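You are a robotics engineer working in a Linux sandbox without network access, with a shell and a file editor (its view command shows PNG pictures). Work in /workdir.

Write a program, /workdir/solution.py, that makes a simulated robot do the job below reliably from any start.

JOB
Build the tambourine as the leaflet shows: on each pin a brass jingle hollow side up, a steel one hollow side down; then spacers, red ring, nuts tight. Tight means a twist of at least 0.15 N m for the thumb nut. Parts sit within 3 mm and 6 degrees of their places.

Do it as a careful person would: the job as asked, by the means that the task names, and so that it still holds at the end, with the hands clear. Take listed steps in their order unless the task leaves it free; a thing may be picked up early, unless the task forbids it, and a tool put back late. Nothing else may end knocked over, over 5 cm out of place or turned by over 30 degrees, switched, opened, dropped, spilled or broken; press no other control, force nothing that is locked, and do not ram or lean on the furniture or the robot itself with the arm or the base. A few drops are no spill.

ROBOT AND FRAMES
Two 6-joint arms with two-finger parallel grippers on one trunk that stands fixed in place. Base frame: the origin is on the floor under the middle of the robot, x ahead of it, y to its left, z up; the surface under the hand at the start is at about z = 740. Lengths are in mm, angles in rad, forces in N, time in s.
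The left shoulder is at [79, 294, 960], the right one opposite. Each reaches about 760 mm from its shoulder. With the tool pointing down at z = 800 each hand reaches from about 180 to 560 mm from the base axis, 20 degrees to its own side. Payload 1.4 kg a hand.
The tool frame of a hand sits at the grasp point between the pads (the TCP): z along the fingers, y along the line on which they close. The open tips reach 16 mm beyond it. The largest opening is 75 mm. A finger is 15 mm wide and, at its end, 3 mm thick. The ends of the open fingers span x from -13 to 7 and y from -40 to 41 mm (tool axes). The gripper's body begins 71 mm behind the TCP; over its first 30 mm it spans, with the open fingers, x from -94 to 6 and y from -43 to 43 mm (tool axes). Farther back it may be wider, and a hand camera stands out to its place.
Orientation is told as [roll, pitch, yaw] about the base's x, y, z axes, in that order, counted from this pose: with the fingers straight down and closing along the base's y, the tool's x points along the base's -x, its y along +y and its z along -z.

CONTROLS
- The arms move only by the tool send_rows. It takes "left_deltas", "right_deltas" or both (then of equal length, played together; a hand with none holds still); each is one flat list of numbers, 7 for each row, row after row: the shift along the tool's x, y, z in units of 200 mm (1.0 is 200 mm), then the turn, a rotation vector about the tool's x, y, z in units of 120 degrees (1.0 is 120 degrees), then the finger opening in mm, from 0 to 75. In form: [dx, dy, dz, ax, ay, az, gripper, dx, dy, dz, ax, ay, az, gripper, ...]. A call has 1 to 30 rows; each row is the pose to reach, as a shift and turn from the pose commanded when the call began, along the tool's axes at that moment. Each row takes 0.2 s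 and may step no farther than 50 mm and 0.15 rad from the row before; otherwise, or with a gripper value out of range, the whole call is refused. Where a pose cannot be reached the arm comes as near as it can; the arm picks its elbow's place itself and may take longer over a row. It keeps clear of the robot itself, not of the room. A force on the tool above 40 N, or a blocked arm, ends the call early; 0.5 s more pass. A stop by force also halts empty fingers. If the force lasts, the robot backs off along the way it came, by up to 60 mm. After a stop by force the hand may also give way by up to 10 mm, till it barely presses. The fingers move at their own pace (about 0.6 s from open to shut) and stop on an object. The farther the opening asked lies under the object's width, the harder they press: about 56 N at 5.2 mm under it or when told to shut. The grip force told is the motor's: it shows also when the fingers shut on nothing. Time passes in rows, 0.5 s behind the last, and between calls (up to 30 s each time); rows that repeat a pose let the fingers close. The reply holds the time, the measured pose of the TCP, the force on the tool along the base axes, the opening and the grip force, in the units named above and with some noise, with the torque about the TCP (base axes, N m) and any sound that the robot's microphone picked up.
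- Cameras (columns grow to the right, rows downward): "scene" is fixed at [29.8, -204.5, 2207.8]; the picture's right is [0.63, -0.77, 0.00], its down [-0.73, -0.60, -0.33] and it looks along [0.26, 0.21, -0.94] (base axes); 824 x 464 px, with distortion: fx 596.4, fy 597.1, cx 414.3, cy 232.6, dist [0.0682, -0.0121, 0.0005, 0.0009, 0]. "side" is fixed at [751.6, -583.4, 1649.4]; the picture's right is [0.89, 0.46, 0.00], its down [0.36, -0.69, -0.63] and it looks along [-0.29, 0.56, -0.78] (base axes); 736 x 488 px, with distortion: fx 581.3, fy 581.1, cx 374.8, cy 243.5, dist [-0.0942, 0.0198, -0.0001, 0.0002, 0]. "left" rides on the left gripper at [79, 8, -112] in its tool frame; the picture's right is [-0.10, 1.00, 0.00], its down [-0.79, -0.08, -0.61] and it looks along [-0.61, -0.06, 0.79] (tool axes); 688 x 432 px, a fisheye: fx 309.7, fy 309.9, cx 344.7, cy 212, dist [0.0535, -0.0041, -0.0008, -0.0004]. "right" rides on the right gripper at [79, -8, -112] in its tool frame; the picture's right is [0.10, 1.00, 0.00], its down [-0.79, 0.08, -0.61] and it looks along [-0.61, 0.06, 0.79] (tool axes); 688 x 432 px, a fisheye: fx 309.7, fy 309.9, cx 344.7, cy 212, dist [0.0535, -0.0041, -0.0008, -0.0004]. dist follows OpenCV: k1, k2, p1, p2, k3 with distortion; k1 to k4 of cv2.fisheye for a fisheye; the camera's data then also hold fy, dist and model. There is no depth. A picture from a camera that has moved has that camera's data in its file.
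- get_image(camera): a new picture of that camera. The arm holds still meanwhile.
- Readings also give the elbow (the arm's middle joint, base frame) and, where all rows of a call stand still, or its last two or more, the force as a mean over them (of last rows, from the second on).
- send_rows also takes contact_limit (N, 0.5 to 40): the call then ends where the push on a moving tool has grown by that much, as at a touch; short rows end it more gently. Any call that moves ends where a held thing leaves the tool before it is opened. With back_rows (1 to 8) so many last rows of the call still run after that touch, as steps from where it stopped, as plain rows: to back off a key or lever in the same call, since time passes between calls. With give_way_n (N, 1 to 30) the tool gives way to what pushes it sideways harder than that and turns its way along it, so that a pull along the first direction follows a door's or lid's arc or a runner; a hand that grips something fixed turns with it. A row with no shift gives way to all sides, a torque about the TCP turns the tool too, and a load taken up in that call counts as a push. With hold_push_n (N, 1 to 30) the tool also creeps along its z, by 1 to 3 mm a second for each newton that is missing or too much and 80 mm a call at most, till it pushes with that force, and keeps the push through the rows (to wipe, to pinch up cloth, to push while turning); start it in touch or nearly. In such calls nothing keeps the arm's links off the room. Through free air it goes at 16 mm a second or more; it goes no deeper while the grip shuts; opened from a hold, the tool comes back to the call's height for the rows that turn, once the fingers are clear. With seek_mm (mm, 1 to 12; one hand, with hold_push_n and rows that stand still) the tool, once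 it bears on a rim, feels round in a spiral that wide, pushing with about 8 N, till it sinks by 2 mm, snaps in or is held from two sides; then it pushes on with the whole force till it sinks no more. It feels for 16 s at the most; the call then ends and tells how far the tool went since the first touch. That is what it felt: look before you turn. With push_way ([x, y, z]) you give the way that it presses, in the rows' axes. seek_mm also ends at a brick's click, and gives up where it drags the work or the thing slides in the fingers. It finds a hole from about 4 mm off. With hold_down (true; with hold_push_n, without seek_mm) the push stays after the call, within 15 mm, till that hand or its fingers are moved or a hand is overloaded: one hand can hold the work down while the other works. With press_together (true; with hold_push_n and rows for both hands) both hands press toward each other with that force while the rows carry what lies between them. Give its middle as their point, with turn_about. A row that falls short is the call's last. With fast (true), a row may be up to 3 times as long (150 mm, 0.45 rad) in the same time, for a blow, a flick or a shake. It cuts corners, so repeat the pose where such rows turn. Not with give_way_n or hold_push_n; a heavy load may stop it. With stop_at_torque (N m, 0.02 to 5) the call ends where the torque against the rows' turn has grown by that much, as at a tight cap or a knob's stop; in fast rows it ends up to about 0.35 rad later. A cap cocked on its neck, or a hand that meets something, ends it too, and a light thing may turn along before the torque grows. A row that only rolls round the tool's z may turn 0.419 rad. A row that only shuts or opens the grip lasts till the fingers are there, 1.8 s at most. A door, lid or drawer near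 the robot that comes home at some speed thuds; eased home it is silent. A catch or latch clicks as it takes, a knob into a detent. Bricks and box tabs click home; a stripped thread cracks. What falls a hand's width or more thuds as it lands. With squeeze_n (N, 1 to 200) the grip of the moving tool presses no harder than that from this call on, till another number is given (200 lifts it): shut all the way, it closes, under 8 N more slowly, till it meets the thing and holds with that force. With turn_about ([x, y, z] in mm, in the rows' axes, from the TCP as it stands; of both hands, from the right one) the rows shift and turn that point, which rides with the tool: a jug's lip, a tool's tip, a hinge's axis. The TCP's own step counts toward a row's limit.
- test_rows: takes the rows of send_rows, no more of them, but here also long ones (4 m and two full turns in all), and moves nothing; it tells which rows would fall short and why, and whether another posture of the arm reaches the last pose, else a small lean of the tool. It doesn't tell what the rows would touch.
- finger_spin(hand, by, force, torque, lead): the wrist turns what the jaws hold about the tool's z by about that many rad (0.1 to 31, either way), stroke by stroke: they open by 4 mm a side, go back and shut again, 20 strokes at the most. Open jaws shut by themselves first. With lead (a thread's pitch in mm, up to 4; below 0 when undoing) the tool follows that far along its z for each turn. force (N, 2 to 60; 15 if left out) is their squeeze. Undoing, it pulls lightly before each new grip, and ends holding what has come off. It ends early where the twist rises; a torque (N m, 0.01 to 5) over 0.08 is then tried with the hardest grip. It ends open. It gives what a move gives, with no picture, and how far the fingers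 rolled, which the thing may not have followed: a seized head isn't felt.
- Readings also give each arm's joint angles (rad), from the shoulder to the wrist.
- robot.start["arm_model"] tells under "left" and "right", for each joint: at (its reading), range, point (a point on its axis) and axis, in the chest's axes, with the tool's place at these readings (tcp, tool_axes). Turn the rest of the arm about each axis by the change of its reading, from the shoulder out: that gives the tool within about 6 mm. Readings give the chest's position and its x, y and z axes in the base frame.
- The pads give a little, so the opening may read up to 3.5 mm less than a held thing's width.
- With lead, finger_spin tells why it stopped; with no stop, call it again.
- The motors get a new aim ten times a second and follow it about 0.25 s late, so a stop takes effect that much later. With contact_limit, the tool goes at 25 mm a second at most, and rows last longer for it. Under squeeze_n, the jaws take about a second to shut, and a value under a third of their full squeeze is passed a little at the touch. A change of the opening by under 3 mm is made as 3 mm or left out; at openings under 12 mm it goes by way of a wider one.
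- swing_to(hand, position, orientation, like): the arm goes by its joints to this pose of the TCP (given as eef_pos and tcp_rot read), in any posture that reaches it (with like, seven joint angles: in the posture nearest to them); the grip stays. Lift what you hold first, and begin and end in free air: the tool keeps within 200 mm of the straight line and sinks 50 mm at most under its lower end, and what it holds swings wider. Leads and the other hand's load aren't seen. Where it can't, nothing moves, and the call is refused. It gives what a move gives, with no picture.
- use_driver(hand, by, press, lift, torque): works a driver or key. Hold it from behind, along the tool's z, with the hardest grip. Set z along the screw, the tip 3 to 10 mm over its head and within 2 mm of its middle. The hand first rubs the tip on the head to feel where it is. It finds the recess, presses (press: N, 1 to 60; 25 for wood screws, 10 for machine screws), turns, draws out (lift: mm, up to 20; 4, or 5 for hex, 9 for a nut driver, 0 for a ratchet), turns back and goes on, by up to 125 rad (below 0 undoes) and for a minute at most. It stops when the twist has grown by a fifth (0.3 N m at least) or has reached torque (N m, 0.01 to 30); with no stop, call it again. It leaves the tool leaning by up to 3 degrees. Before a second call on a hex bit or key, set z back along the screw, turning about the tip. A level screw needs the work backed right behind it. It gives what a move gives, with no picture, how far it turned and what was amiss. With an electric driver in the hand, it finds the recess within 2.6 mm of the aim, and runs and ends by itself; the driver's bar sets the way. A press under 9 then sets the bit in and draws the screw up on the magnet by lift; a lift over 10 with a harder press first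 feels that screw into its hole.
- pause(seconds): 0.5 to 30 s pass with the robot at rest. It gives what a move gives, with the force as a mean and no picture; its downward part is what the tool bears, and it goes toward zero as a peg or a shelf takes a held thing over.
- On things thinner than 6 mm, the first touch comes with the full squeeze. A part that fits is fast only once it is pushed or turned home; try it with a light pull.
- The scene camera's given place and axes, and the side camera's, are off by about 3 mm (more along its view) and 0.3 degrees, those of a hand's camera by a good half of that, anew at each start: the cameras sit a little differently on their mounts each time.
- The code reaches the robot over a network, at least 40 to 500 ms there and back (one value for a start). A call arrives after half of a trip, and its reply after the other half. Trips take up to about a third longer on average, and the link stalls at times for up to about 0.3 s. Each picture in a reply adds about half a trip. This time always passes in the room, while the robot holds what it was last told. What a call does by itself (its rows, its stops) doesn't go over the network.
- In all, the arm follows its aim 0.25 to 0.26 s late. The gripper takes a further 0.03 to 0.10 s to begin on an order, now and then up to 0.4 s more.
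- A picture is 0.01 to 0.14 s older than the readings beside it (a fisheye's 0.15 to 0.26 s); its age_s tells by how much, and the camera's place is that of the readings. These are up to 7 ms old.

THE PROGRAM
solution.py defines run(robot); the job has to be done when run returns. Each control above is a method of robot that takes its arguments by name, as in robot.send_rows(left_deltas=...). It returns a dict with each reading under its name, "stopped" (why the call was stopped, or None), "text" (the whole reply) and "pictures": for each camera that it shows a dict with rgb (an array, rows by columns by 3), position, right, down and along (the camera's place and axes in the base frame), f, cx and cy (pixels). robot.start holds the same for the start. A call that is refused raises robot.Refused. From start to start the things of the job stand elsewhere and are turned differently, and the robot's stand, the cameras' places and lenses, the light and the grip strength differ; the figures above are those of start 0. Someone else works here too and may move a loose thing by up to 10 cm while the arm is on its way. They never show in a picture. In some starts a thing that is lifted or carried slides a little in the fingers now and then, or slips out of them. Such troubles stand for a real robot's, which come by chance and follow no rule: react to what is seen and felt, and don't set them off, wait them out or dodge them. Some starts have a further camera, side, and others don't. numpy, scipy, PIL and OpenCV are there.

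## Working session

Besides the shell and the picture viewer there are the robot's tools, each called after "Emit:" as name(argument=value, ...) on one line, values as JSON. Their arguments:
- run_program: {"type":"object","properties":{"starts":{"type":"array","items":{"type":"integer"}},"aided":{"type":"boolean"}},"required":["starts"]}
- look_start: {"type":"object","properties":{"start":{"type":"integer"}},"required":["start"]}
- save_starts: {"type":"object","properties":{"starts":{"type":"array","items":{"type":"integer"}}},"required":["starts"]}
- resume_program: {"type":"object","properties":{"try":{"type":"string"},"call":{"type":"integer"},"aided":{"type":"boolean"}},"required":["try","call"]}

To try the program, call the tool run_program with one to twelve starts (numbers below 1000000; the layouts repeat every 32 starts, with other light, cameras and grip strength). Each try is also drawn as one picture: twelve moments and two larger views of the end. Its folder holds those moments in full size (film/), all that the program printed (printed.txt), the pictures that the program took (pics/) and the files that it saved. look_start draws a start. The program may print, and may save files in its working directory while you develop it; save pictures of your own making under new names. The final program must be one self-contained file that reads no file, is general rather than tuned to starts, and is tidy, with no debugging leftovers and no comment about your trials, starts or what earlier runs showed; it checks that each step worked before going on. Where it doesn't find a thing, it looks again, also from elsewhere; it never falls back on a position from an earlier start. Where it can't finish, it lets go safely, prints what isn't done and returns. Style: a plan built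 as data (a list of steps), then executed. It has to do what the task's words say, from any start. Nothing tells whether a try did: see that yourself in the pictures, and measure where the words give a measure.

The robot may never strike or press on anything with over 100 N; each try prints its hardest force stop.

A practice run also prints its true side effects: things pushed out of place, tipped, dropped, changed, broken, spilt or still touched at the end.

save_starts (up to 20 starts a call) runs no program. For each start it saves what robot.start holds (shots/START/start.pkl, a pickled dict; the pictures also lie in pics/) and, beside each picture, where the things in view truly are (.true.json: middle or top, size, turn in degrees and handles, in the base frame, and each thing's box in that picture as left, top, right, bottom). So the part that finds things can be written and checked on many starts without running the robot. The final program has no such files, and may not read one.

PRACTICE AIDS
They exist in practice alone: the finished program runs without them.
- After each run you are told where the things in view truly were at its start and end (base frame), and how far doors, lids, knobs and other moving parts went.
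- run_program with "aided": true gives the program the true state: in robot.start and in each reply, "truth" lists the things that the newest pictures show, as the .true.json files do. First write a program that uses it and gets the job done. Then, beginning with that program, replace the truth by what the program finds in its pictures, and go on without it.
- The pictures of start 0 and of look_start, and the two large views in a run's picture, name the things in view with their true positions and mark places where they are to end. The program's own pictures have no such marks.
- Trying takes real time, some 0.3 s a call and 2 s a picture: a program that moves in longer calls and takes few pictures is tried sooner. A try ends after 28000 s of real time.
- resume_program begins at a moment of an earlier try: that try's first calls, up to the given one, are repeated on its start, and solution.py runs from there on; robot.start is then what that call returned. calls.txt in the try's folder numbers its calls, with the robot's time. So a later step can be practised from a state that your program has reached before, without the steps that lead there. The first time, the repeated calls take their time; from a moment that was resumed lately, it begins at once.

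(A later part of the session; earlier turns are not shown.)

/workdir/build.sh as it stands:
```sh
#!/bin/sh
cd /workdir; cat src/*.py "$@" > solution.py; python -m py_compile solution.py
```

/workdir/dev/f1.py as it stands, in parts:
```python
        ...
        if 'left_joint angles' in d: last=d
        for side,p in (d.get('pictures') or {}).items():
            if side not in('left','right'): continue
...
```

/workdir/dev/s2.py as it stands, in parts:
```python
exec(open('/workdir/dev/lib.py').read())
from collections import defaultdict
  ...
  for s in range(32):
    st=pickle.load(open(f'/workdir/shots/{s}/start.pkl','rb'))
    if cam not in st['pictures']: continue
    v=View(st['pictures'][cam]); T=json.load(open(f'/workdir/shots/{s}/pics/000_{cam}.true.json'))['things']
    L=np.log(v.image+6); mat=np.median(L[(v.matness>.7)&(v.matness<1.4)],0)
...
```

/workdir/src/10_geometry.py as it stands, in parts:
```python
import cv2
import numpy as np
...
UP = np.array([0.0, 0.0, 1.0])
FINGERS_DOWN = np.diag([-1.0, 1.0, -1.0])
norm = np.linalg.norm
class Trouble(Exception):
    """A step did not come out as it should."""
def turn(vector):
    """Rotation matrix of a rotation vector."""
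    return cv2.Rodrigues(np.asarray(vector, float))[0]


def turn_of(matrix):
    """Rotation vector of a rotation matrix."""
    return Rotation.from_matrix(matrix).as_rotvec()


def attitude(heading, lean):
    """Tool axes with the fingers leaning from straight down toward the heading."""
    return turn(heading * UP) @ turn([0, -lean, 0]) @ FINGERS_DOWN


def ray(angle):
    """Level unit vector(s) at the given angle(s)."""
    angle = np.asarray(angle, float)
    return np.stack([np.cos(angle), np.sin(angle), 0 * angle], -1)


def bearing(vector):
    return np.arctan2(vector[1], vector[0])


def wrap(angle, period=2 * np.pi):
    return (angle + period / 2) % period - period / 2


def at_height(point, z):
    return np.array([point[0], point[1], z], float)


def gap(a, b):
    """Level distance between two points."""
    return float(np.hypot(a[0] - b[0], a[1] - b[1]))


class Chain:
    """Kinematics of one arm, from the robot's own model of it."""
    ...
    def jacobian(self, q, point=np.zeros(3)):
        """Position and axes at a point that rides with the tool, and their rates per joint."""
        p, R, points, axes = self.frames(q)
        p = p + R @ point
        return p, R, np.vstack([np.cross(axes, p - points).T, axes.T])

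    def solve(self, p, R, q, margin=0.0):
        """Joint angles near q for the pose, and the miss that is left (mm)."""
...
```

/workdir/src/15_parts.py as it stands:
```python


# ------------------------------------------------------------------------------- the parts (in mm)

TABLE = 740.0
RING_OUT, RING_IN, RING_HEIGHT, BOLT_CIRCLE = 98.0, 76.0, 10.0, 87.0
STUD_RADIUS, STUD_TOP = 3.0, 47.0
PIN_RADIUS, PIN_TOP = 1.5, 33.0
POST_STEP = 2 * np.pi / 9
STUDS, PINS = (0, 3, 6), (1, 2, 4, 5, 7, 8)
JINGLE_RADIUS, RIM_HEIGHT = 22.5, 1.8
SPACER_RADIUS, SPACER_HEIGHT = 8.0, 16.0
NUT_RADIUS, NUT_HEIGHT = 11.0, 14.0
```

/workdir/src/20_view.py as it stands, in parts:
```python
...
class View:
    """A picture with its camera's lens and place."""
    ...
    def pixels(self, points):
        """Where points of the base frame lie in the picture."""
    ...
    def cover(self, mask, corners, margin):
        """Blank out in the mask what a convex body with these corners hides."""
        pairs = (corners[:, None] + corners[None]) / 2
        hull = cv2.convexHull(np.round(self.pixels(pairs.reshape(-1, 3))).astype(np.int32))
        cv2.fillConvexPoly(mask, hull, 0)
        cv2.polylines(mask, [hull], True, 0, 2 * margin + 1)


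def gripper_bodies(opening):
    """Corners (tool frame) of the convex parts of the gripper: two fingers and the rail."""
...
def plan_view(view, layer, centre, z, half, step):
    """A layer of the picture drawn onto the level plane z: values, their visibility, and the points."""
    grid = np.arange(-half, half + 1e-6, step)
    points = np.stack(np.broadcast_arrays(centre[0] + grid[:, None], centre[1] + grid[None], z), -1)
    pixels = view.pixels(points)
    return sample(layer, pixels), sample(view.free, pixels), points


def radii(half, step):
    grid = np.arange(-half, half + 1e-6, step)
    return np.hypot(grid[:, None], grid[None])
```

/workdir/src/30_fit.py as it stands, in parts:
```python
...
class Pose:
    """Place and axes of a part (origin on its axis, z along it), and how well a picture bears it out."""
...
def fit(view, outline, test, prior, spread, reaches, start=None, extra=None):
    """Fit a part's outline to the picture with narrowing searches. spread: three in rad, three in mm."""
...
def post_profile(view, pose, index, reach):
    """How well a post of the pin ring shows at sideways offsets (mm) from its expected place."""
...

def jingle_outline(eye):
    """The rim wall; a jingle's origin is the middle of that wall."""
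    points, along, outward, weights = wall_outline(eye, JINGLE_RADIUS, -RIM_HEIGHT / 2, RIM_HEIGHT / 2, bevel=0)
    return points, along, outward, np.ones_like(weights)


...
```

```bash
cd /workdir; cat > src/25_spot.py <<'E'


# ------------------------------------------------------------------------- spotting things roughly

def ramp(value, none, full):
    return np.clip((value - none) / (full - none), 0, 1).astype(np.float32)


def colours(view):
    """How much each pixel looks like each material, from 0 to 1."""
    smooth = np.log(cv2.GaussianBlur(view.image, (0, 0), 0.6) + 6)
    yellow, level, matness = smooth[..., 1] - smooth[..., 2], smooth[..., 1], view.matness
    mat = ramp(matness, 0.4, 0.7) * ramp(matness, 2.2, 1.6)
    wide = max(view.image.shape) / 30
    level = level - cv2.GaussianBlur(level * mat + 1e-3 * np.median(level), (0, 0), wide) / cv2.GaussianBlur(
        mat + 1e-3, (0, 0), wide)
    plain = ramp(matness, 0.75, 0.45) * ramp(matness, -0.7, -0.35) * ramp(yellow, 0.45, 0.3)
    red = ramp(matness, -1.0, -2.0) * ramp(yellow, 1.0, 0.7)
    brass = ramp(yellow, 0.65, 0.95) * ramp(matness, 0.3, 0)
    wood = ramp(matness, 0.1, -0.25) * ramp(yellow, 0.25, 0.38) * (1 - brass) * (1 - red)
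    return {"mat": mat, "red": red, "brass": brass, "ground": np.maximum(mat, wood),
            "dark": ramp(level, -0.5, -0.85) * (1 - red) * (1 - brass), "pale": plain * ramp(level, -0.75, -0.45),
            "dull": np.maximum(plain * ramp(level, 0.1, -0.3), ramp(level, -0.7, -1.0) * (1 - red) * (1 - brass))}


# kind: height seen, its colour and radii, the colour and radii of its surroundings
LOOKS = {
    "pin ring": (8, "dull", (79, 95), "mat", (50, 70)),
    "red ring": (8, "red", (79, 95), "mat", (50, 70)),
    "brass jingle": (21, "brass", (5, 19), "ground", (29, 39)),
    "steel jingle": (21, "pale", (5, 19), "ground", (29, 39)),
    "spacer": (9, "pale", (0, 7), "mat", (17, 25)),
    "nut": (8, "dark", (0, 9), "mat", (20, 28)),
}


def spot(view, kind, centre, reach, least=0.4):
    """Places within reach of the centre where the picture shows such a thing, the likeliest first."""
    height, colour, core, ground, around = LOOKS[kind]
    step = 4.0 if "ring" in kind else 2.0
    if not hasattr(view, "colours"):
        view.colours = colours(view)
    size = np.ceil(max(core[1], around[1]) / step) * step
    layers = np.dstack([view.colours[colour], view.colours[ground]])
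    layers, free, points = plan_view(view, layers, centre, TABLE + height, reach + size, step)
    score, r = 1.0, radii(size, step)
    for index, (inner, outer) in enumerate((core, around)):
        kernel = (r >= inner) & (r <= outer)
        kernel = (kernel / kernel.sum()).astype(np.float32)
        seen = cv2.filter2D(free, -1, kernel, borderType=cv2.BORDER_CONSTANT)
        share = cv2.filter2D(layers[..., index] * free, -1, kernel, borderType=cv2.BORDER_CONSTANT) / np.maximum(
            seen, 0.25 if "ring" in kind else 0.6)
        score = score * (share if index == 0 else np.clip(share, 0, 1) ** 2)
    score = cv2.GaussianBlur(score * (norm(points[..., :2] - centre[:2], axis=2) < reach), (0, 0), 1)
    score *= (points[..., 0] > WORKTOP[0]) & (points[..., 0] < WORKTOP[1]) & (np.abs(points[..., 1]) < WORKTOP[2])
    places = []
    while score.max() > least:
        best = points[np.unravel_index(score.argmax(), score.shape)]
        near = norm(points - best, axis=2)
        weights = np.clip(score - 0.7 * score.max(), 0, None) * (near < 10)
        places.append((at_height((points * weights[..., None]).sum((0, 1)) / weights.sum(), TABLE), score.max()))
        score[near < 1.2 * core[1] + 10] = 0
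    return places
E
sed -i 's/^TABLE = 740.0/TABLE = 740.0\nWORKTOP = 150.0, 850.0, 720.0/' src/15_parts.py
cat > dev/s3.py <<'E'
exec(open('/workdir/dev/lib.py').read())
import time
cam=sys.argv[1]
for s in range(32):
    st=pickle.load(open(f'/workdir/shots/{s}/start.pkl','rb'))
    if cam not in st['pictures']: continue
    v=View(st['pictures'][cam]); T=json.load(open(f'/workdir/shots/{s}/pics/000_{cam}.true.json'))['things']; out=f'{s}'; t0=time.time()
    for kind in LOOKS:
        f=spot(v,kind,np.array([500,50,0.]),750,.25); tr=[t['centre'] for t in T if t['name']==kind.replace('red','top')]
        e=[min([gap(p,c) for c in tr]+[999]) for p,_ in f]
        good=[sc for (p,sc),d in zip(f,e) if d<20]; bad=[int(sc*100) for (p,sc),d in zip(f,e) if d>=20]
        out+=f' | {kind[:3]} {len(good)}/{len(tr)} {int(100*min(good+[1]))} e{max([0]+[d for d in e if d<20]):.0f} {bad or ""}'
    print(out)
print(time.time()-t0)
E
python dev/s3.py scene
```

```text
0 | pin 1/1 87 e6 [33, 33, 32, 32, 31, 30, 28] | red 1/1 71 e5  | bra 6/6 69 e10  | ste 6/6 77 e9 [31, 31, 29, 26] | spa 2/2 94 e6 [35, 31, 31, 29, 26] | nut 0/0 100 e0 [97, 97, 97, 89, 64, 61, 61, 60, 60, 59, 59, 58, 57, 55, 54, 54, 54, 54, 54, 53, 53, 51, 50, 48, 48, 47, 43, 42, 38, 36, 36, 34, 33, 31, 31, 29, 26]
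1 | pin 1/1 91 e2 [40, 39, 36, 32, 30, 27] | red 1/1 86 e1  | bra 4/6 68 e4  | ste 6/6 87 e2 [28, 28, 28, 25] | spa 2/2 85 e1 [86, 33, 33, 32, 30, 30, 27, 25, 25, 25, 25] | nut 0/0 100 e0 [97, 95, 92, 66, 65, 64, 62, 62, 61, 61, 61, 59, 59, 59, 59, 59, 58, 58, 58, 58, 57, 56, 56, 56, 55, 54, 53, 52, 49, 39, 39, 37, 37, 37, 36, 35, 33, 32, 30, 28, 27, 27, 26, 25, 25]
2 | pin 1/1 44 e9  | red 1/1 86 e3  | bra 6/6 63 e4  | ste 6/6 86 e6 [28, 28, 27, 25] | spa 2/2 34 e5 [87, 34, 33, 30, 27, 26, 25, 25] | nut 0/0 100 e0 [98, 97, 61, 55, 55, 54, 54, 53, 53, 53, 52, 52, 52, 48, 43, 42, 39, 31, 30, 29, 28]
3 | pin 1/1 90 e3 [32, 25] | red 1/1 85 e5  | bra 6/6 65 e6  | ste 6/6 84 e6 [29, 28, 27, 26, 26, 25, 25] | spa 1/2 86 e3 [88, 34, 33, 30, 28, 26, 26, 26, 26, 25, 25] | nut 0/0 100 e0 [97, 96, 83, 70, 69, 61, 61, 61, 61, 61, 60, 60, 59, 59, 58, 58, 58, 58, 58, 58, 57, 54, 54, 52, 49, 45, 45, 45, 42, 41, 40, 37, 37, 34, 31, 28, 26, 26]
4 | pin 1/1 89 e8 [32, 31, 31, 30, 29, 26] | red 1/1 73 e10  | bra 6/6 67 e10  | ste 6/6 84 e9 [30, 29, 27, 27, 25] | spa 2/2 30 e8 [96, 34, 34, 32, 31] | nut 0/0 100 e0 [98, 98, 84, 67, 66, 65, 62, 62, 61, 60, 60, 60, 60, 59, 59, 58, 58, 58, 57, 55, 46, 46, 43, 43, 37, 36, 34, 31, 31, 30, 29, 29, 28]
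5 | pin 1/1 90 e7 [39, 38, 36] | red 1/1 83 e6  | bra 5/6 52 e6  | ste 6/6 84 e10 [31, 29, 26, 26, 25, 25] | spa 2/2 85 e7 [84, 36, 35, 33, 31, 29, 28, 28, 27, 27, 27, 26, 26, 26, 26, 25, 25, 25, 25, 25, 25] | nut 0/0 100 e0 [96, 69, 69, 67, 67, 66, 66, 66, 65, 64, 64, 63, 63, 63, 62, 62, 62, 62, 62, 61, 59, 59, 57, 56, 54, 54, 53, 52, 46, 45, 45, 39, 37, 36, 36, 35, 35, 35, 34, 34, 32, 31, 31, 31, 30, 28, 27, 27, 27, 26, 25, 25, 25]
6 | pin 1/1 58 e9 [30, 27, 26, 26, 25] | red 1/1 84 e7  | bra 6/6 60 e10  | ste 6/6 75 e9 [29, 28, 27] | spa 2/2 61 e6 [97, 34, 32] | nut 0/0 100 e0 [97, 84, 78, 59, 59, 58, 57, 57, 56, 55, 54, 53, 53, 53, 53, 52, 46, 46, 45, 39, 37, 37, 31, 31, 29, 28, 27, 27, 26]
7 | pin 1/1 90 e11 [40, 28, 28] | red 1/1 84 e8  | bra 6/6 63 e15  | ste 6/6 84 e13 [30, 27, 27, 25] | spa 2/2 85 e9 [85, 36, 35, 35, 31, 28, 28, 28, 27, 26, 26, 25, 25] | nut 0/0 100 e0 [97, 96, 95, 66, 65, 64, 64, 64, 63, 62, 61, 61, 60, 60, 59, 59, 59, 58, 54, 54, 47, 47, 42, 39, 38, 33, 29, 25, 25]
8 | pin 1/1 88 e2 [29, 29, 26] | red 1/1 86 e1  | bra 6/6 45 e3  | ste 6/6 77 e2 [53, 51, 48, 45, 43, 43, 43, 42, 42, 42, 42, 42, 42, 42, 41, 35, 33, 30, 25] | spa 2/2 92 e4 [86, 63, 46, 46, 46, 39, 38, 37, 35, 33, 33, 32, 31, 30, 30, 28, 28, 25, 25] | nut 0/0 100 e0 [97, 97, 97, 69, 67, 63, 56, 56, 55, 55, 54, 54, 52, 52, 50, 49, 49, 48, 46, 46, 45, 43, 35, 34, 33, 31, 31, 30, 30, 30, 27, 27, 26, 26, 25, 25]
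9 | pin 1/1 91 e2 [45, 39, 33, 28, 25] | red 0/1 100 e0  | bra 5/6 57 e8  | ste 6/6 29 e11 [33, 31, 25, 25] | spa 2/2 83 e4 [89, 37, 36, 34, 29] | nut 0/0 100 e0 [97, 97, 96, 76, 66, 65, 63, 63, 63, 63, 62, 61, 59, 59, 59, 59, 58, 58, 58, 58, 58, 57, 57, 56, 56, 56, 55, 54, 51, 46, 40, 38, 38, 38, 36, 34, 33, 30, 29, 29, 28, 28, 28, 26]
10 | pin 1/1 49 e14 [36, 33, 29, 27] | red 1/1 81 e7  | bra 6/6 36 e9  | ste 5/6 73 e10 [31, 31, 27, 26, 26, 25] | spa 2/2 97 e8 [37, 36, 32, 30, 29, 27] | nut 0/0 100 e0 [96, 96, 93, 74, 62, 62, 60, 60, 60, 59, 59, 58, 58, 58, 57, 56, 56, 56, 52, 50, 50, 46, 44, 41, 40, 39, 38, 36, 35, 34, 34, 34, 31, 30, 28, 27, 26, 25]
11 | pin 1/1 51 e1 [40, 33, 33, 32, 30, 27, 26] | red 1/1 82 e2  | bra 6/6 41 e5  | ste 6/6 43 e6 [29, 29, 28] | spa 1/2 69 e3 [98, 34, 32, 25] | nut 0/0 100 e0 [95, 94, 77, 57, 56, 56, 55, 55, 54, 54, 54, 53, 52, 51, 51, 48, 48, 44, 41, 39, 38, 37, 34, 33, 29, 28, 26, 25]
12 | pin 1/1 49 e7 [42, 38, 34, 29] | red 1/1 85 e2  | bra 6/6 34 e9  | ste 6/6 87 e5 [31, 26, 25, 25, 25, 25] | spa 2/2 83 e2 [95, 37, 30, 30, 27, 26] | nut 0/0 100 e0 [97, 97, 96, 74, 65, 64, 61, 61, 61, 59, 59, 59, 58, 58, 58, 57, 56, 56, 55, 46, 45, 43, 39, 39, 37, 36, 35, 35, 34, 33, 33, 31, 30, 29, 28, 25, 25]
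13 | pin 1/1 89 e3 [28, 27, 25, 25] | red 1/1 78 e2  | bra 6/6 46 e6  | ste 6/6 53 e9 [29, 28, 25, 25] | spa 2/2 88 e2 [96, 35, 32] | nut 0/0 100 e0 [97, 96, 95, 86, 58, 57, 56, 56, 55, 55, 54, 53, 53, 53, 53, 53, 53, 52, 52, 52, 52, 51, 51, 50, 50, 49, 45, 43, 39, 38, 34, 33, 32, 29, 29, 25]
14 | pin 1/1 89 e5 [35, 30, 27, 27] | red 0/1 100 e0  | bra 6/6 69 e7  | ste 6/6 83 e5 [30, 29, 29, 28, 26, 25] | spa 2/2 47 e7 [44, 34, 32, 29, 28, 27, 26, 26, 26, 25, 25, 25, 25, 25, 25, 25, 25] | nut 0/0 100 e0 [91, 76, 64, 62, 61, 61, 60, 60, 59, 59, 58, 58, 58, 58, 58, 57, 57, 57, 56, 54, 54, 54, 53, 50, 48, 42, 42, 41, 41, 40, 38, 37, 35, 35, 34, 29, 29, 27, 26, 26, 25, 25, 25]
15 | pin 1/1 93 e3 [28, 28, 27] | red 1/1 81 e6  | bra 6/6 43 e7  | ste 6/6 65 e5 [44, 31, 31, 30, 28, 28, 27, 27, 26] | spa 2/2 88 e4 [89, 45, 44, 36, 33, 32, 29, 26, 26, 26, 25] | nut 0/0 100 e0 [99, 98, 98, 65, 64, 63, 63, 63, 63, 62, 62, 62, 61, 61, 58, 58, 58, 58, 58, 57, 56, 56, 56, 54, 51, 51, 49, 47, 45, 42, 40, 37, 37, 37, 30, 27]
16 | pin 1/1 81 e3 [28, 25] | red 1/1 81 e1  | bra 6/6 61 e3  | ste 6/6 81 e4 [31, 30, 26] | spa 1/2 54 e4 [84, 37, 35, 30, 27, 27, 27, 27, 26, 26, 26, 26, 26, 25, 25, 25, 25, 25] | nut 0/0 100 e0 [96, 95, 92, 77, 66, 66, 65, 64, 64, 63, 63, 63, 63, 63, 62, 62, 61, 61, 61, 60, 59, 58, 45, 41, 41, 40, 33, 31, 31, 29, 25]
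17 | pin 1/1 89 e4 [36, 33, 30, 26] | red 1/1 82 e5  | bra 6/6 58 e6  | ste 6/6 79 e6 [37, 26, 25] | spa 2/2 89 e5 [94, 54, 35, 33, 33, 29, 27, 26, 25, 25] | nut 0/0 100 e0 [95, 93, 92, 69, 64, 63, 62, 62, 62, 61, 60, 60, 59, 59, 58, 58, 58, 57, 57, 57, 57, 56, 55, 55, 47, 38, 37, 34, 33, 33, 33, 30, 29, 27, 25]
18 | pin 1/1 88 e8 [35, 30, 30] | red 1/1 83 e6  | bra 5/6 38 e13  | ste 6/6 84 e12 [25] | spa 2/2 93 e6 [91, 35, 35, 31, 31, 29, 29, 29, 28, 26, 26, 26, 26, 25] | nut 0/0 100 e0 [95, 95, 93, 73, 70, 60, 60, 60, 60, 59, 59, 59, 58, 58, 58, 57, 57, 57, 56, 56, 56, 55, 55, 55, 54, 54, 54, 51, 42, 38, 37, 36, 35, 34, 33, 32, 30, 27, 25, 25]
19 | pin 0/1 100 e0 [29, 28] | red 1/1 85 e5  | bra 6/6 67 e8  | ste 6/6 85 e7 [31, 26, 26, 25] | spa 2/2 45 e9 [82, 36, 30, 26] | nut 0/0 100 e0 [97, 97, 96, 76, 57, 56, 55, 55, 54, 54, 53, 50, 46, 45, 38, 34, 29, 28]
20 | pin 1/1 34 e13 [32] | red 1/1 85 e8  | bra 6/6 56 e9  | ste 6/6 80 e12 [29, 28, 27, 27, 26, 26, 25, 25, 25, 25, 25] | spa 2/2 93 e10 [87, 34, 32, 28, 28, 27, 27, 27, 27, 26, 26, 26, 26, 26, 26, 26, 25, 25, 25, 25, 25, 25, 25, 25, 25] | nut 0/0 100 e0 [97, 97, 87, 71, 61, 59, 58, 58, 58, 57, 57, 57, 56, 56, 53, 50, 48, 46, 46, 45, 42, 34, 32, 31, 29]
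21 | pin 1/1 89 e5 [32, 27, 26] | red 1/1 82 e7  | bra 6/6 27 e9  | ste 6/6 79 e5 [43, 42, 38, 38, 35, 33, 33, 33, 33, 32, 32, 31, 31, 31, 31, 27, 27, 26, 25] | spa 2/2 90 e7 [95, 57, 56, 55, 55, 51, 45, 38, 38, 37, 36, 35, 35, 34, 34, 34, 34, 33, 33, 33, 33, 32, 32, 32, 32, 32, 32, 32, 32, 29, 28, 28] | nut 0/0 100 e0 [96, 96, 95, 72, 69, 62, 62, 62, 61, 61, 61, 60, 60, 60, 60, 59, 58, 58, 58, 57, 57, 57, 57, 56, 56, 55, 53, 53, 51, 50, 45, 39, 38, 26, 25]
22 | pin 1/1 89 e7 [33, 31, 26, 26] | red 1/1 83 e8  | bra 5/6 30 e8  | ste 6/6 80 e8 [47, 47, 46, 42, 39, 38, 38, 38, 37, 37, 37, 37, 37, 36, 36, 36, 35, 29, 27, 27, 26, 25] | spa 2/2 83 e8 [84, 68, 68, 66, 60, 57, 52, 47, 47, 46, 45, 45, 45, 44, 44, 44, 44, 44, 44, 43, 43, 43, 43, 43, 43, 42, 42, 42, 42, 40, 38, 37, 33, 32, 31, 26, 25] | nut 0/0 100 e0 [97, 97, 95, 91, 84, 78, 75, 68, 66, 66, 66, 65, 65, 64, 63, 63, 62, 62, 62, 62, 62, 61, 61, 60, 60, 60, 59, 56, 55, 49, 36, 35, 34, 33, 33, 32]
23 | pin 0/1 100 e0 [39, 33, 29, 29, 27, 25] | red 1/1 80 e7  | bra 5/6 27 e7  | ste 6/6 76 e8 [32] | spa 2/2 93 e5 [89, 36, 28, 27, 26] | nut 0/0 100 e0 [97, 96, 94, 77, 72, 67, 62, 62, 62, 62, 60, 60, 58, 57, 54, 50, 49, 48, 47, 46, 45, 45, 43, 41, 41, 39, 36, 34, 32, 28, 27, 27, 25]
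24 | pin 1/1 90 e1 [32, 32, 28, 27, 25] | red 1/1 83 e2  | bra 6/6 59 e6  | ste 6/6 75 e3 [27, 27, 25] | spa 2/2 73 e3 [95, 60, 42, 34, 31, 26, 25, 25] | nut 0/0 100 e0 [98, 74, 70, 64, 63, 60, 60, 59, 59, 59, 58, 58, 58, 58, 57, 57, 57, 57, 57, 56, 56, 56, 52, 51, 50, 48, 44, 38, 33, 32, 31, 30, 30, 30, 29, 28, 27, 27]
25 | pin 1/1 55 e9 [44, 36, 27] | red 1/1 80 e5  | bra 1/6 28 e4  | ste 4/6 29 e12 [39, 30, 28, 26, 25] | spa 2/2 84 e5 [86, 42, 35, 33, 31, 31, 27, 27] | nut 0/0 100 e0 [97, 96, 96, 51, 50, 49, 49, 49, 48, 47, 47, 47, 46, 46, 46, 45, 44, 44, 43, 43, 40, 32, 30, 30, 29, 29, 27, 26]
26 | pin 0/1 100 e0 [34, 31, 27] | red 1/1 78 e7  | bra 6/6 64 e7  | ste 6/6 76 e8 [30, 29, 29] | spa 2/2 94 e5 [72, 33, 33, 25] | nut 0/0 100 e0 [98, 97, 97, 89, 64, 62, 61, 60, 59, 58, 57, 54, 51, 50, 45, 43, 36, 33, 33, 33, 32, 31, 30, 29, 28, 27, 27, 26]
27 | pin 0/1 100 e0 [35, 27, 26] | red 1/1 82 e2  | bra 6/6 71 e7  | ste 6/6 79 e5 [31, 28, 27, 26] | spa 2/2 69 e2 [92, 36, 31, 30] | nut 0/0 100 e0 [96, 95, 94, 88, 67, 63, 62, 61, 60, 60, 59, 59, 59, 54, 53, 45, 42, 42, 42, 36, 33, 32, 29, 28, 25]
28 | pin 0/1 100 e0 [37, 32, 30] | red 1/1 82 e8  | bra 6/6 58 e6  | ste 6/6 81 e10 [31, 29, 29, 27] | spa 2/2 84 e9 [92, 35, 34, 34, 32, 31, 26] | nut 0/0 100 e0 [96, 95, 94, 64, 62, 61, 45, 44, 41, 40, 40, 32, 31, 31, 30, 29, 28, 27, 27, 27, 26]
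29 | pin 1/1 89 e5 [31, 30, 28, 27, 25] | red 1/1 80 e7  | bra 6/6 51 e10  | ste 6/6 67 e12 [29, 29, 26, 25, 25, 25] | spa 2/2 92 e6 [97, 34, 33, 31, 30, 28] | nut 0/0 100 e0 [95, 95, 70, 63, 63, 63, 63, 63, 62, 61, 60, 60, 60, 60, 60, 60, 59, 59, 59, 58, 58, 57, 57, 56, 55, 48, 48, 48, 39, 36, 33, 26, 25]
30 | pin 1/1 90 e4 [42, 37, 31, 30, 25, 25] | red 1/1 83 e5  | bra 6/6 28 e18  | ste 6/6 85 e6 [31, 27, 26, 25] | spa 2/2 95 e4 [84, 52, 36, 36, 35, 31, 29, 29, 28, 25] | nut 0/0 100 e0 [96, 96, 95, 74, 71, 69, 69, 67, 66, 65, 64, 64, 63, 63, 63, 63, 62, 62, 62, 61, 61, 61, 61, 61, 60, 58, 56, 55, 54, 53, 51, 50, 48, 42, 42, 41, 41, 41, 37, 37, 36, 33, 32, 31, 31, 27, 25]
31 | pin 1/1 85 e4 [36, 35, 32, 32, 31, 27] | red 1/1 81 e5  | bra 4/6 32 e7  | ste 6/6 66 e7 [49, 30, 30, 26] | spa 2/2 89 e6 [90, 62, 51, 39, 37, 37, 33, 30, 29, 27, 27, 25, 25] | nut 0/0 100 e0 [96, 95, 90, 73, 68, 66, 66, 65, 65, 65, 64, 64, 64, 64, 63, 60, 60, 55, 54, 54, 49, 47, 44, 42, 41, 40, 38, 37, 37, 35, 32, 32, 31, 29, 27, 25]
2.5675134658813477
```

```bash
cd /workdir
cp src/40_arm.py dev/old_arm.py
python - <<'E'
import re
p='/workdir/src/25_spot.py'; s=open(p).read()
s=s.replace("np.clip(share, 0, 1) ** 2)","np.clip(share, 0, 1) ** (4 if ground == \"mat\" else 2))")
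open(p,'w').write(s)
p='/workdir/src/30_fit.py'; s=open(p).read()
s=s.replace('''def jingle_outline(eye):''','''def turn_to_posts(view, pose):
    """The pose turned about its axis till its posts lie on those in the picture, and how well they show."""
    best, fine = (0.0, 0.0), np.radians(np.arange(-5, 5.01, 0.2))
    for coarse in np.radians(np.arange(-60, 60, 10)):
        trial, total = Pose(pose.t, pose.R @ turn(coarse * UP)), 0 * fine
        for index in range(9):
            profile = post_profile(view, trial, index, 8)
            if profile:
                offsets, score, _, side = profile
                shifts = BOLT_CIRCLE * fine * (trial.R @ ray(index * POST_STEP + np.pi / 2) @ side)
                total += np.interp(shifts, offsets, score) * (1.5 if index in STUDS else 1)
        best = max(best, (total.max(), coarse + fine[total.argmax()]))
    return Pose(pose.t, pose.R @ turn(best[1] * UP)), best[0]


def jingle_outline(eye):''')
open(p,'w').write(s)
E
cat > src/40_arm.py <<'E'


# -------------------------------------------------------------------------------------------- arms

class Arm:
    """One arm. Poses are true ones: the joints' readings are put right by what the camera has shown."""

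    FRICTION = np.array([0.006, 0.021, 0.015, 0.012, 0.012, 0.012])
    RUN_UP = np.array([0.020, 0.050, 0.040, 0.040, 0.030, 0.030])

    def __init__(self, robot, side):
        start = robot.start
        self.robot, self.side = robot, side
        self.chain = Chain(start["arm_model"][side], np.array(start["chest position"]))
        self.shoulder = self.chain.points[0]
        self.zero = np.zeros(6)
        self.take(start)
        self.aim, self.grip, self.adrift = self.q.copy(), 75.0, True
        view, (p, R) = View(start["pictures"][side]), self.chain.pose(self.q)
        self.told_mount = self.mount = R.T @ (view.p - p), R.T @ view.R
        self.lags, self.sightings = [], []

    def take(self, reply):
        """Note a reply's readings. The tool's place is read more finely than the joints, and refines them."""
        q = np.array(reply[self.side + "_joint angles"])[Chain.USED]
        p, _, rates = self.chain.jacobian(q)
        rates = rates[:3]
        self.q = q + rates.T @ np.linalg.solve(rates @ rates.T + 1e3 * np.eye(3), reply[self.side + "_eef_pos"] - p)
        self.opening = reply[self.side + "_opening"]
        self.force = np.array(reply[self.side + "_force"])
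        return reply

    def pose(self, q=None):
        return self.chain.pose((self.q if q is None else q) + self.zero)

    def point(self, local, q=None):
        p, R = self.pose(q)
        return p + R @ local

    def joints_for(self, p, R, near=None, margin=0.03):
        """Readings at which the tool truly has this pose, or None if it is out of reach."""
        if near is None:
            facing = bearing(p - self.shoulder) - bearing(self.chain.points[3] - self.shoulder)
            near = np.array([self.chain.rest[0] + wrap(facing) * self.chain.axes[0, 2], 0.6, 1.7, 1.0, 1.57, 0])
        q, miss = self.chain.solve(p, R, near + self.zero)
        q = q - self.zero
        inside = (q > self.chain.range[:, 0] + margin).all() and (q < self.chain.range[:, 1] - margin).all()
        return q if miss < 0.5 and inside else None

    def lag(self, q, way):
        """How far each joint stays behind its aim after turning this way; with no way, its sag."""
        sides = []
        for sign in (1, -1):
            total, weight = 0.03 * sign * self.FRICTION, np.full(6, 0.03)
            for age, (where, ways, lag) in enumerate(self.lags[::-1]):
                share = (ways == sign) * 0.95 ** age * (np.exp(-norm(where[1:5] - q[1:5]) / 0.12) + 0.02)
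                total, weight = total + share * lag, weight + share
            sides.append(total / weight)
        return np.where(way > 0, sides[0], np.where(way < 0, sides[1], (sides[0] + sides[1]) / 2))

    def play(self, aims, grip=None, **options):
        """Send joint aims as rows. Steps too long for one row are split."""
        self.grip = self.grip if grip is None else float(np.clip(grip, 0, 75))
        low, high = self.chain.range.T
        rows, last = [], self.aim
        for aim in np.clip(aims, low + 0.003, high - 0.003):
            (p0, R0), (p1, R1) = self.chain.pose(last), self.chain.pose(aim)
            parts = int(max(norm(p1 - p0) / 46, norm(turn_of(R0.T @ R1)) / 0.143)) + 1
            rows += [last + (aim - last) * k / parts for k in range(1, parts + 1)]
            last = aim
        while rows:
            count = len(rows) if len(rows) <= 30 else min(30, len(rows) - 16)
            (p0, R0), deltas = self.chain.pose(self.aim), []
            for aim in rows[:count]:
                p, R = self.chain.pose(aim)
                deltas += [*(R0.T @ (p - p0) / 200), *(turn_of(R0.T @ R) / np.radians(120)), self.grip]
            reply = self.take(self.robot.send_rows(**{self.side + "_deltas": [float(d) for d in deltas]}, **options))
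            self.aim, rows = aim, rows[count:]
            if reply["stopped"] or "out of reach" in reply["text"] or "hold_push_n" in options:
                self.aim, self.adrift = self.q.copy(), True
                say("ADRIFT", self.side, reply["stopped"], reply["text"][:200])  # DEV
                break
        return reply

    def anchor(self):
        """In free air, make the commanded pose known again after a call that left it unknown."""
        if self.adrift:
            self.aim = self.q.copy()
            p, R = self.chain.pose(self.aim)
            self.take(self.robot.swing_to(
                hand=self.side, position=p.tolist(), like=np.insert(self.aim, 2, 0).tolist(),
                orientation=Rotation.from_matrix(R @ FINGERS_DOWN).as_euler("xyz").tolist()))
            self.adrift = False

    def follow(self, path, grip=None, settle=4, **options):
        """Run along joint waypoints, leading each joint by its friction; then ease the leads off."""
        path = np.array([self.q, *path])
        steps, goal = np.diff(path, axis=0), path[-1]
        forth, back, sag = (self.lag(goal, np.full(6, way)) for way in (1, -1, 0))
        way, aims = np.zeros(6), []
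        for index, step in enumerate(steps):
            ahead = path[min(index + 3, len(steps))] - path[index]
            way = np.where((np.abs(ahead) > 0.002) & (ahead * step > 0), np.sign(step), way)
            aims.append(path[index + 1] + np.where(way > 0, forth, np.where(way < 0, back, sag)))
        self.way, self.lead = way, aims[-1]
        return self.play(aims + ([aims[-1]] * settle + [goal + sag] if settle else []), grip, **options)

    def line(self, p, R, step, start=None):
        """Joint waypoints along the straight line to a pose."""
        q = self.q if start is None else start
        p0, R0 = self.pose(q)
        swing = turn_of(R0.T @ R)
        count = int(max(norm(p - p0) / step, norm(swing) / 0.12)) + 1
        path = []
        for k in range(1, count + 1):
            q = self.joints_for(p0 + (p - p0) * k / count, R0 @ turn(swing * k / count), q, 0)
            if q is None:
                raise Trouble(f"the {self.side} hand cannot reach {np.round(p)}")
            path.append(q)
        return path

    def move(self, p, R, step=35.0, **options):
        """Go straight to a pose."""
        return self.follow(self.line(p, R, step), **options)

    def rise(self, by, step=35.0, **options):
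        p, R = self.pose()
        return self.move(p + by * UP, R, step, **{"settle": 0, **options})

    def route(self, goal):
        """Joint waypoints that rise clear of the parts, cross over and come down on the goal."""
        (p0, R0), (p1, R1) = self.pose(), self.pose(goal)
        if gap(p0, p1) < 25 and norm(turn_of(R0.T @ R1)) < 0.2:
            return [self.q + (goal - self.q) * k / 2 for k in (1, 2)]
        up = self.line(at_height(p0, CROSSING), R0, 40) if p0[2] < CROSSING - 10 else [self.q]
        down = self.line(at_height(p1, CROSSING), R1, 30, goal)[::-1] if p1[2] < CROSSING - 10 else []
        start, end = up[-1], (down + [goal])[0]
        count = int(max(norm(p1 - p0) / 40, np.abs(end - start).max() / 0.125)) + 1
        return up + [start + (end - start) * k / count for k in range(1, count)] + down + [goal]

    def reach(self, p, R):
        goal = self.joints_for(p, R)
        if goal is None:
            raise Trouble(f"the {self.side} hand cannot reach {np.round(p)}")
        return goal

    def travel(self, p, R, **options):
        """Go to a pose over the top of everything."""
        return self.follow(self.route(self.reach(p, R)), **options)

    def approach(self, p, R, drop=25.0, learn=True, **options):
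        """Come down on a pose slowly, every joint after a run-up of its own, so that its lag is known."""
        goal = self.reach(p, R)
        rates = self.chain.jacobian(goal + self.zero)[2][:3]
        back = self.line(p + drop * UP, R, 50, goal)[-1] - goal
        signs = np.where(np.abs(back) > self.RUN_UP / 2, np.sign(back), 0)
        ways = [np.where(signs, signs, way) for way in itertools.product((1, -1), repeat=6)]
        back = min((way * np.maximum(np.abs(back), self.RUN_UP) for way in ways),
                   key=lambda back: norm(rates @ back - drop * UP))
        reply = self.follow(self.route(goal + back) + [goal + back * k / 7 for k in range(7, -1, -1)], **options)
        if learn and not self.adrift:
            self.lags = self.lags[-40:] + [(goal, self.way, self.lead - self.q)]
        say("  approach", self.side, (self.q - goal) * 1000, self.pose()[0] - p)  # DEV
        LAGS.append((self.side, goal, self.way, self.lead - self.q))  # DEV
        return reply

    def set_grip(self, opening, rows=5, **options):
        return self.play([self.aim] * rows, opening, **options)

    def look(self):
        """A picture from the hand, with the camera's true place and the gripper blanked out."""
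        reply = self.robot.get_image(camera=self.side)
        view = View(reply["pictures"][self.side])
        view.truth, view.told = reply.get("truth"), (view.p, view.R)  # DEV
        view.q = self.q
        view.tool = p, R = self.pose()
        view.p, view.R = p + R @ self.mount[0], R @ self.mount[1]
        for body in gripper_bodies(self.opening):
            view.cover(view.free, body @ R.T + p, 5)
        return view

    def calibrate(self, landmarks):
        """Fit the joints' zeros and the camera's mount to the sightings of flat-lying rings.

        landmarks maps a name to (Pose, spread of its place in mm); the refined poses are returned.
        """
        names = list(landmarks)
        slack = np.diag([0.002, 0.002, 0.004, 0.8, 0.8, 0.5]) ** 2
        whiten = [np.linalg.cholesky(np.linalg.inv(np.linalg.inv(pose.weight + 1e-4 * np.eye(6)) + slack)).T
                  for _, _, _, _, pose in self.sightings]
        spread = np.r_[[0.03] * 6, [1.2] * 3, [0.003] * 3, *([landmarks[n][1]] * 2 + [0.1] for n in names)]

        def unpack(x):
            v = x * spread
            mount = self.told_mount[0] + v[6:9], turn(v[9:12]) @ self.told_mount[1]
            places = {n: Pose(landmarks[n][0].t + [*m[:2], 0], turn(m[2] * UP) @ landmarks[n][0].R)
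                      for n, m in zip(names, v[12:].reshape(-1, 3))}
            return v[:6], mount, places

        def misses(x):
            zero, mount, places = unpack(x)
            out = [x]
            for (name, q, eye, axes, pose), white in zip(self.sightings, whiten):
                p, R = self.chain.pose(q + zero)
                into = axes @ (R @ mount[1]).T
                t = eye + into @ (places[name].t - p - R @ mount[0])
                out.append(white @ np.r_[turn_of(into @ places[name].R @ pose.R.T), t - pose.t])
            return np.concatenate(out)

        solution = least_squares(misses, np.zeros(len(spread)), loss="soft_l1", f_scale=2, max_nfev=15)
        self.zero, self.mount, places = unpack(solution.x)
        self.residual = solution.fun[len(spread):].reshape(-1, 6)  # DEV
        return places
E
sed -i 's/^import cv2/import itertools\n\nimport cv2/' src/10_geometry.py
sed -i 's/^WORKTOP = .*/&\nCROSSING = 850.0/' src/15_parts.py
cat > dev/xc.py <<'E'

import pickle
LOG=open('log.txt','w'); LAGS=[]
def say(*a): print(*a,file=LOG,flush=True)
np.set_printoptions(precision=2,suppress=True,linewidth=200)
def truth_of(v,name,near):
    c=[t for t in (v.truth or []) if t['name']==name]
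    return min(c,key=lambda t:gap(t['centre'],near)) if c else None
E
cat > dev/x4.py <<'E'
def find_pin_ring(v,near,reach):
    c=spot(v,'pin ring',near,reach,.2)
    if not c: return Pose(near),0
    pr=Pose(c[0][0]); sp=[.06,.06,.06,20,20,20]
    f=fit(v,ring_outline,black_on_mat,pr,sp,(22,14,8,4,3))
    f,sc=turn_to_posts(v,f)
    return fit(v,ring_outline,black_on_mat,f,sp,(2,2),extra=post_marks),sc
def align_yaw(f,yaw):
    f.R=f.R@turn((yaw+wrap(f.yaw-yaw,2*np.pi/3)-f.yaw)*UP); return f
def best_lean(A,p,heading,least=0):
    for lean in np.arange(least,.9,.05):
        if A.joints_for(p,attitude(heading,lean),margin=.1) is not None: return lean
def run(robot):
    L=Arm(robot,'left'); A=Arm(robot,'right'); DATA={}
    for a,y in((L,1),(A,-1)): a.anchor(); a.travel(np.array([200,430*y,960.]),attitude(.6*y,0),settle=0)
    r=robot.get_image(camera='scene'); S=View(r['pictures']['scene']); T=r['truth']+robot.start['truth']; mid=np.array([500,50,0.])
    F={k:spot(S,k,mid,750) for k in LOOKS}
    for k in F: say(k,[(p[:2].round().tolist(),round(float(s),2)) for p,s in F[k][:7]])
    ring=Pose(F['pin ring'][0][0]); marks={}
    def sight(a,name,ring,spread,p,R):
        try: a.approach(p,R)
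        except Trouble as e: say(e); return ring
        v=a.look(); f,sc=find_pin_ring(v,ring.t,70); pp,RR=a.chain.pose(a.q)
        say('sight',a.side,round(f.share,2),f.count,round(sc),f.t-ring.t,turn_of(f.R)[:2]*57.3,round(np.degrees(wrap(f.yaw-ring.yaw,2*np.pi/3)),1),'cam',v.told[0]-pp-RR@a.told_mount[0])
        if f.share>.65 and f.count>50 and sc>13:
            if name not in marks: ring=Pose(ring.t,turn(f.yaw*UP)); marks[name]=(ring,spread)
            a.sightings.append((name,v.q,v.p,v.R,align_yaw(f,ring.yaw))); DATA.setdefault(a.side,[]).append((name,v.q,v.p,v.R,(f.t,f.R,f.share,f.count,f.weight),a.way,truth_of(v,'pin ring',mid)))
            ring=a.calibrate({n:m for n,m in marks.items() if any(s[0]==n for s in a.sightings)})[name]
        return ring
    h=bearing(ring.t-L.shoulder); d=gap(ring.t,L.shoulder)
    for r,z,yaw in((0,870,0),(-40,850,.7),(-40,850,-.7),(-90,820,0)):
        p=at_height(L.shoulder+ray(h)*min(d+r,590),z); lean=best_lean(L,p,h+yaw)
        if lean is not None: ring=sight(L,'a',ring,6,p,attitude(h+yaw,lean))
    say('zero',L.zero*1000,ring.t,np.degrees(ring.yaw))
    G=np.array([0,0,12.]); opts=[]
    for k in range(9):
        ang=ring.yaw+(k+.5)*POST_STEP; g=ring.t+87*ray(ang)+7.5*UP
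        for s in(1,-1):
            for lean in np.arange(0,.75,.1):
                R=attitude(ang+s*np.pi/2,lean); q=L.joints_for(g-R@G,R,margin=.1)
                if q is not None: opts.append((lean+.1*abs(q[5])+.2*(k%3!=1),ang,s,lean,g)); break
    _,ang,s,lean,g=min(opts,key=lambda o:o[0]); R=attitude(ang+s*np.pi/2,lean); say('grip',ang,s,lean)
    m,fr,P=plan_view(S,S.colours['mat'],(320,80),745,330,4.); free=cv2.distanceTransform(((m>.4)|(np.abs(norm(P[...,:2]-ring.t[:2],axis=2)-87)<28)).astype(np.uint8),cv2.DIST_L2,5)*4
    cost=norm(P[...,:2]-[300,30],axis=2)+1e4*(free<112); dest=at_height(P[np.unravel_index(cost.argmin(),cost.shape)],740); say('dest',dest,cost.min())
    L.approach(g+25*UP-R@G,R,grip=55); v=L.look(); f=fit(v,ring_outline,black_on_mat,ring,[.01,.01,.02,6,6,5],(12,6,3,2,2),extra=post_marks); say('pre',round(f.share,2),f.count,f.t-ring.t)
    g=g+f.t-ring.t; L.approach(g-R@G,R); r=L.set_grip(0,squeeze_n=200); say('closed',L.opening,r['left_grip_force'],L.force); p0=L.pose()[0]
    L.rise(20,7); L.rise(50,20,settle=3); v=L.look(); f=fit(v,ring_outline,black_on_mat,Pose(f.t+L.pose()[0]-p0,f.R),[.1,.1,.05,8,8,15],(22,14,8,4,3,2)); say('held',round(f.share,2),f.count,f.t,turn_of(f.R)*57.3,L.force,L.opening)
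    for tw in sorted(np.arange(-3,3.1,.3),key=abs):
        Rz=turn(tw*UP); p=dest+Rz@(p0-ring.t)
        if L.joints_for(p,Rz@R,margin=.15) is not None and p[0]>230: break
    L.approach(p+1*UP,Rz@R,learn=False); L.set_grip(50); L.rise(50); ring=Pose(dest,Rz@ring.R)
    rng=np.random.default_rng(1)
    for a in(L,A):
        h=bearing(ring.t-a.shoulder); n=0
        while n<14:
            lean=rng.choice([0,0,.2,.4,.6]); yaw=rng.uniform(-1.6,1.6) if n else 0; z=rng.choice([805,810,840,880]) if n>1 else 870
            p=at_height(ring.t+ray(h+yaw)*rng.uniform(-20,90)*(1-2*lean)+ray(h+yaw+np.pi/2)*rng.uniform(-85,85),z)
            if a.joints_for(p,attitude(h+yaw,lean),margin=.15) is None or (p+attitude(h+yaw,lean)@[89,0,-104])[0]<190: continue
            ring=sight(a,'b',ring,8 if a is L else 1,p,attitude(h+yaw,lean)); n+=1
        marks['b']=(ring,1); say('zero',a.zero*1000,a.mount[0]-a.told_mount[0],np.sqrt((a.residual**2).mean(0)),ring.t)
        if a is L:
            for k,n in(('nut',1),('spacer',1),('red ring',1)):
                for c,_ in sorted(F[k][:3 if k!='red ring' else 1],key=lambda c:gap(c[0],L.shoulder))[:n]:
                    hh=bearing(c-L.shoulder)
                    for z,off,least in((780,15,0),(785,0,.6)) if k!='red ring' else ((810,0,0),(790,-70,0)):
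                        p=at_height(c+off*ray(hh),z); lean=best_lean(L,p,hh,least)
                        if lean is not None: L.approach(p,attitude(hh,lean),grip=75); v=L.look(); say(k,v.pixels(c+8*UP))
        y=1 if a is L else -1; a.travel(np.array([200,430*y,960.]),attitude(.6*y,0),settle=0)
    robot.get_image(camera='scene')
    pickle.dump((DATA,LAGS,robot.start['arm_model'],L.told_mount,A.told_mount),open('data.pkl','wb'))
E
./build.sh dev/xc.py dev/x4.py
```

```text
(no output)
```

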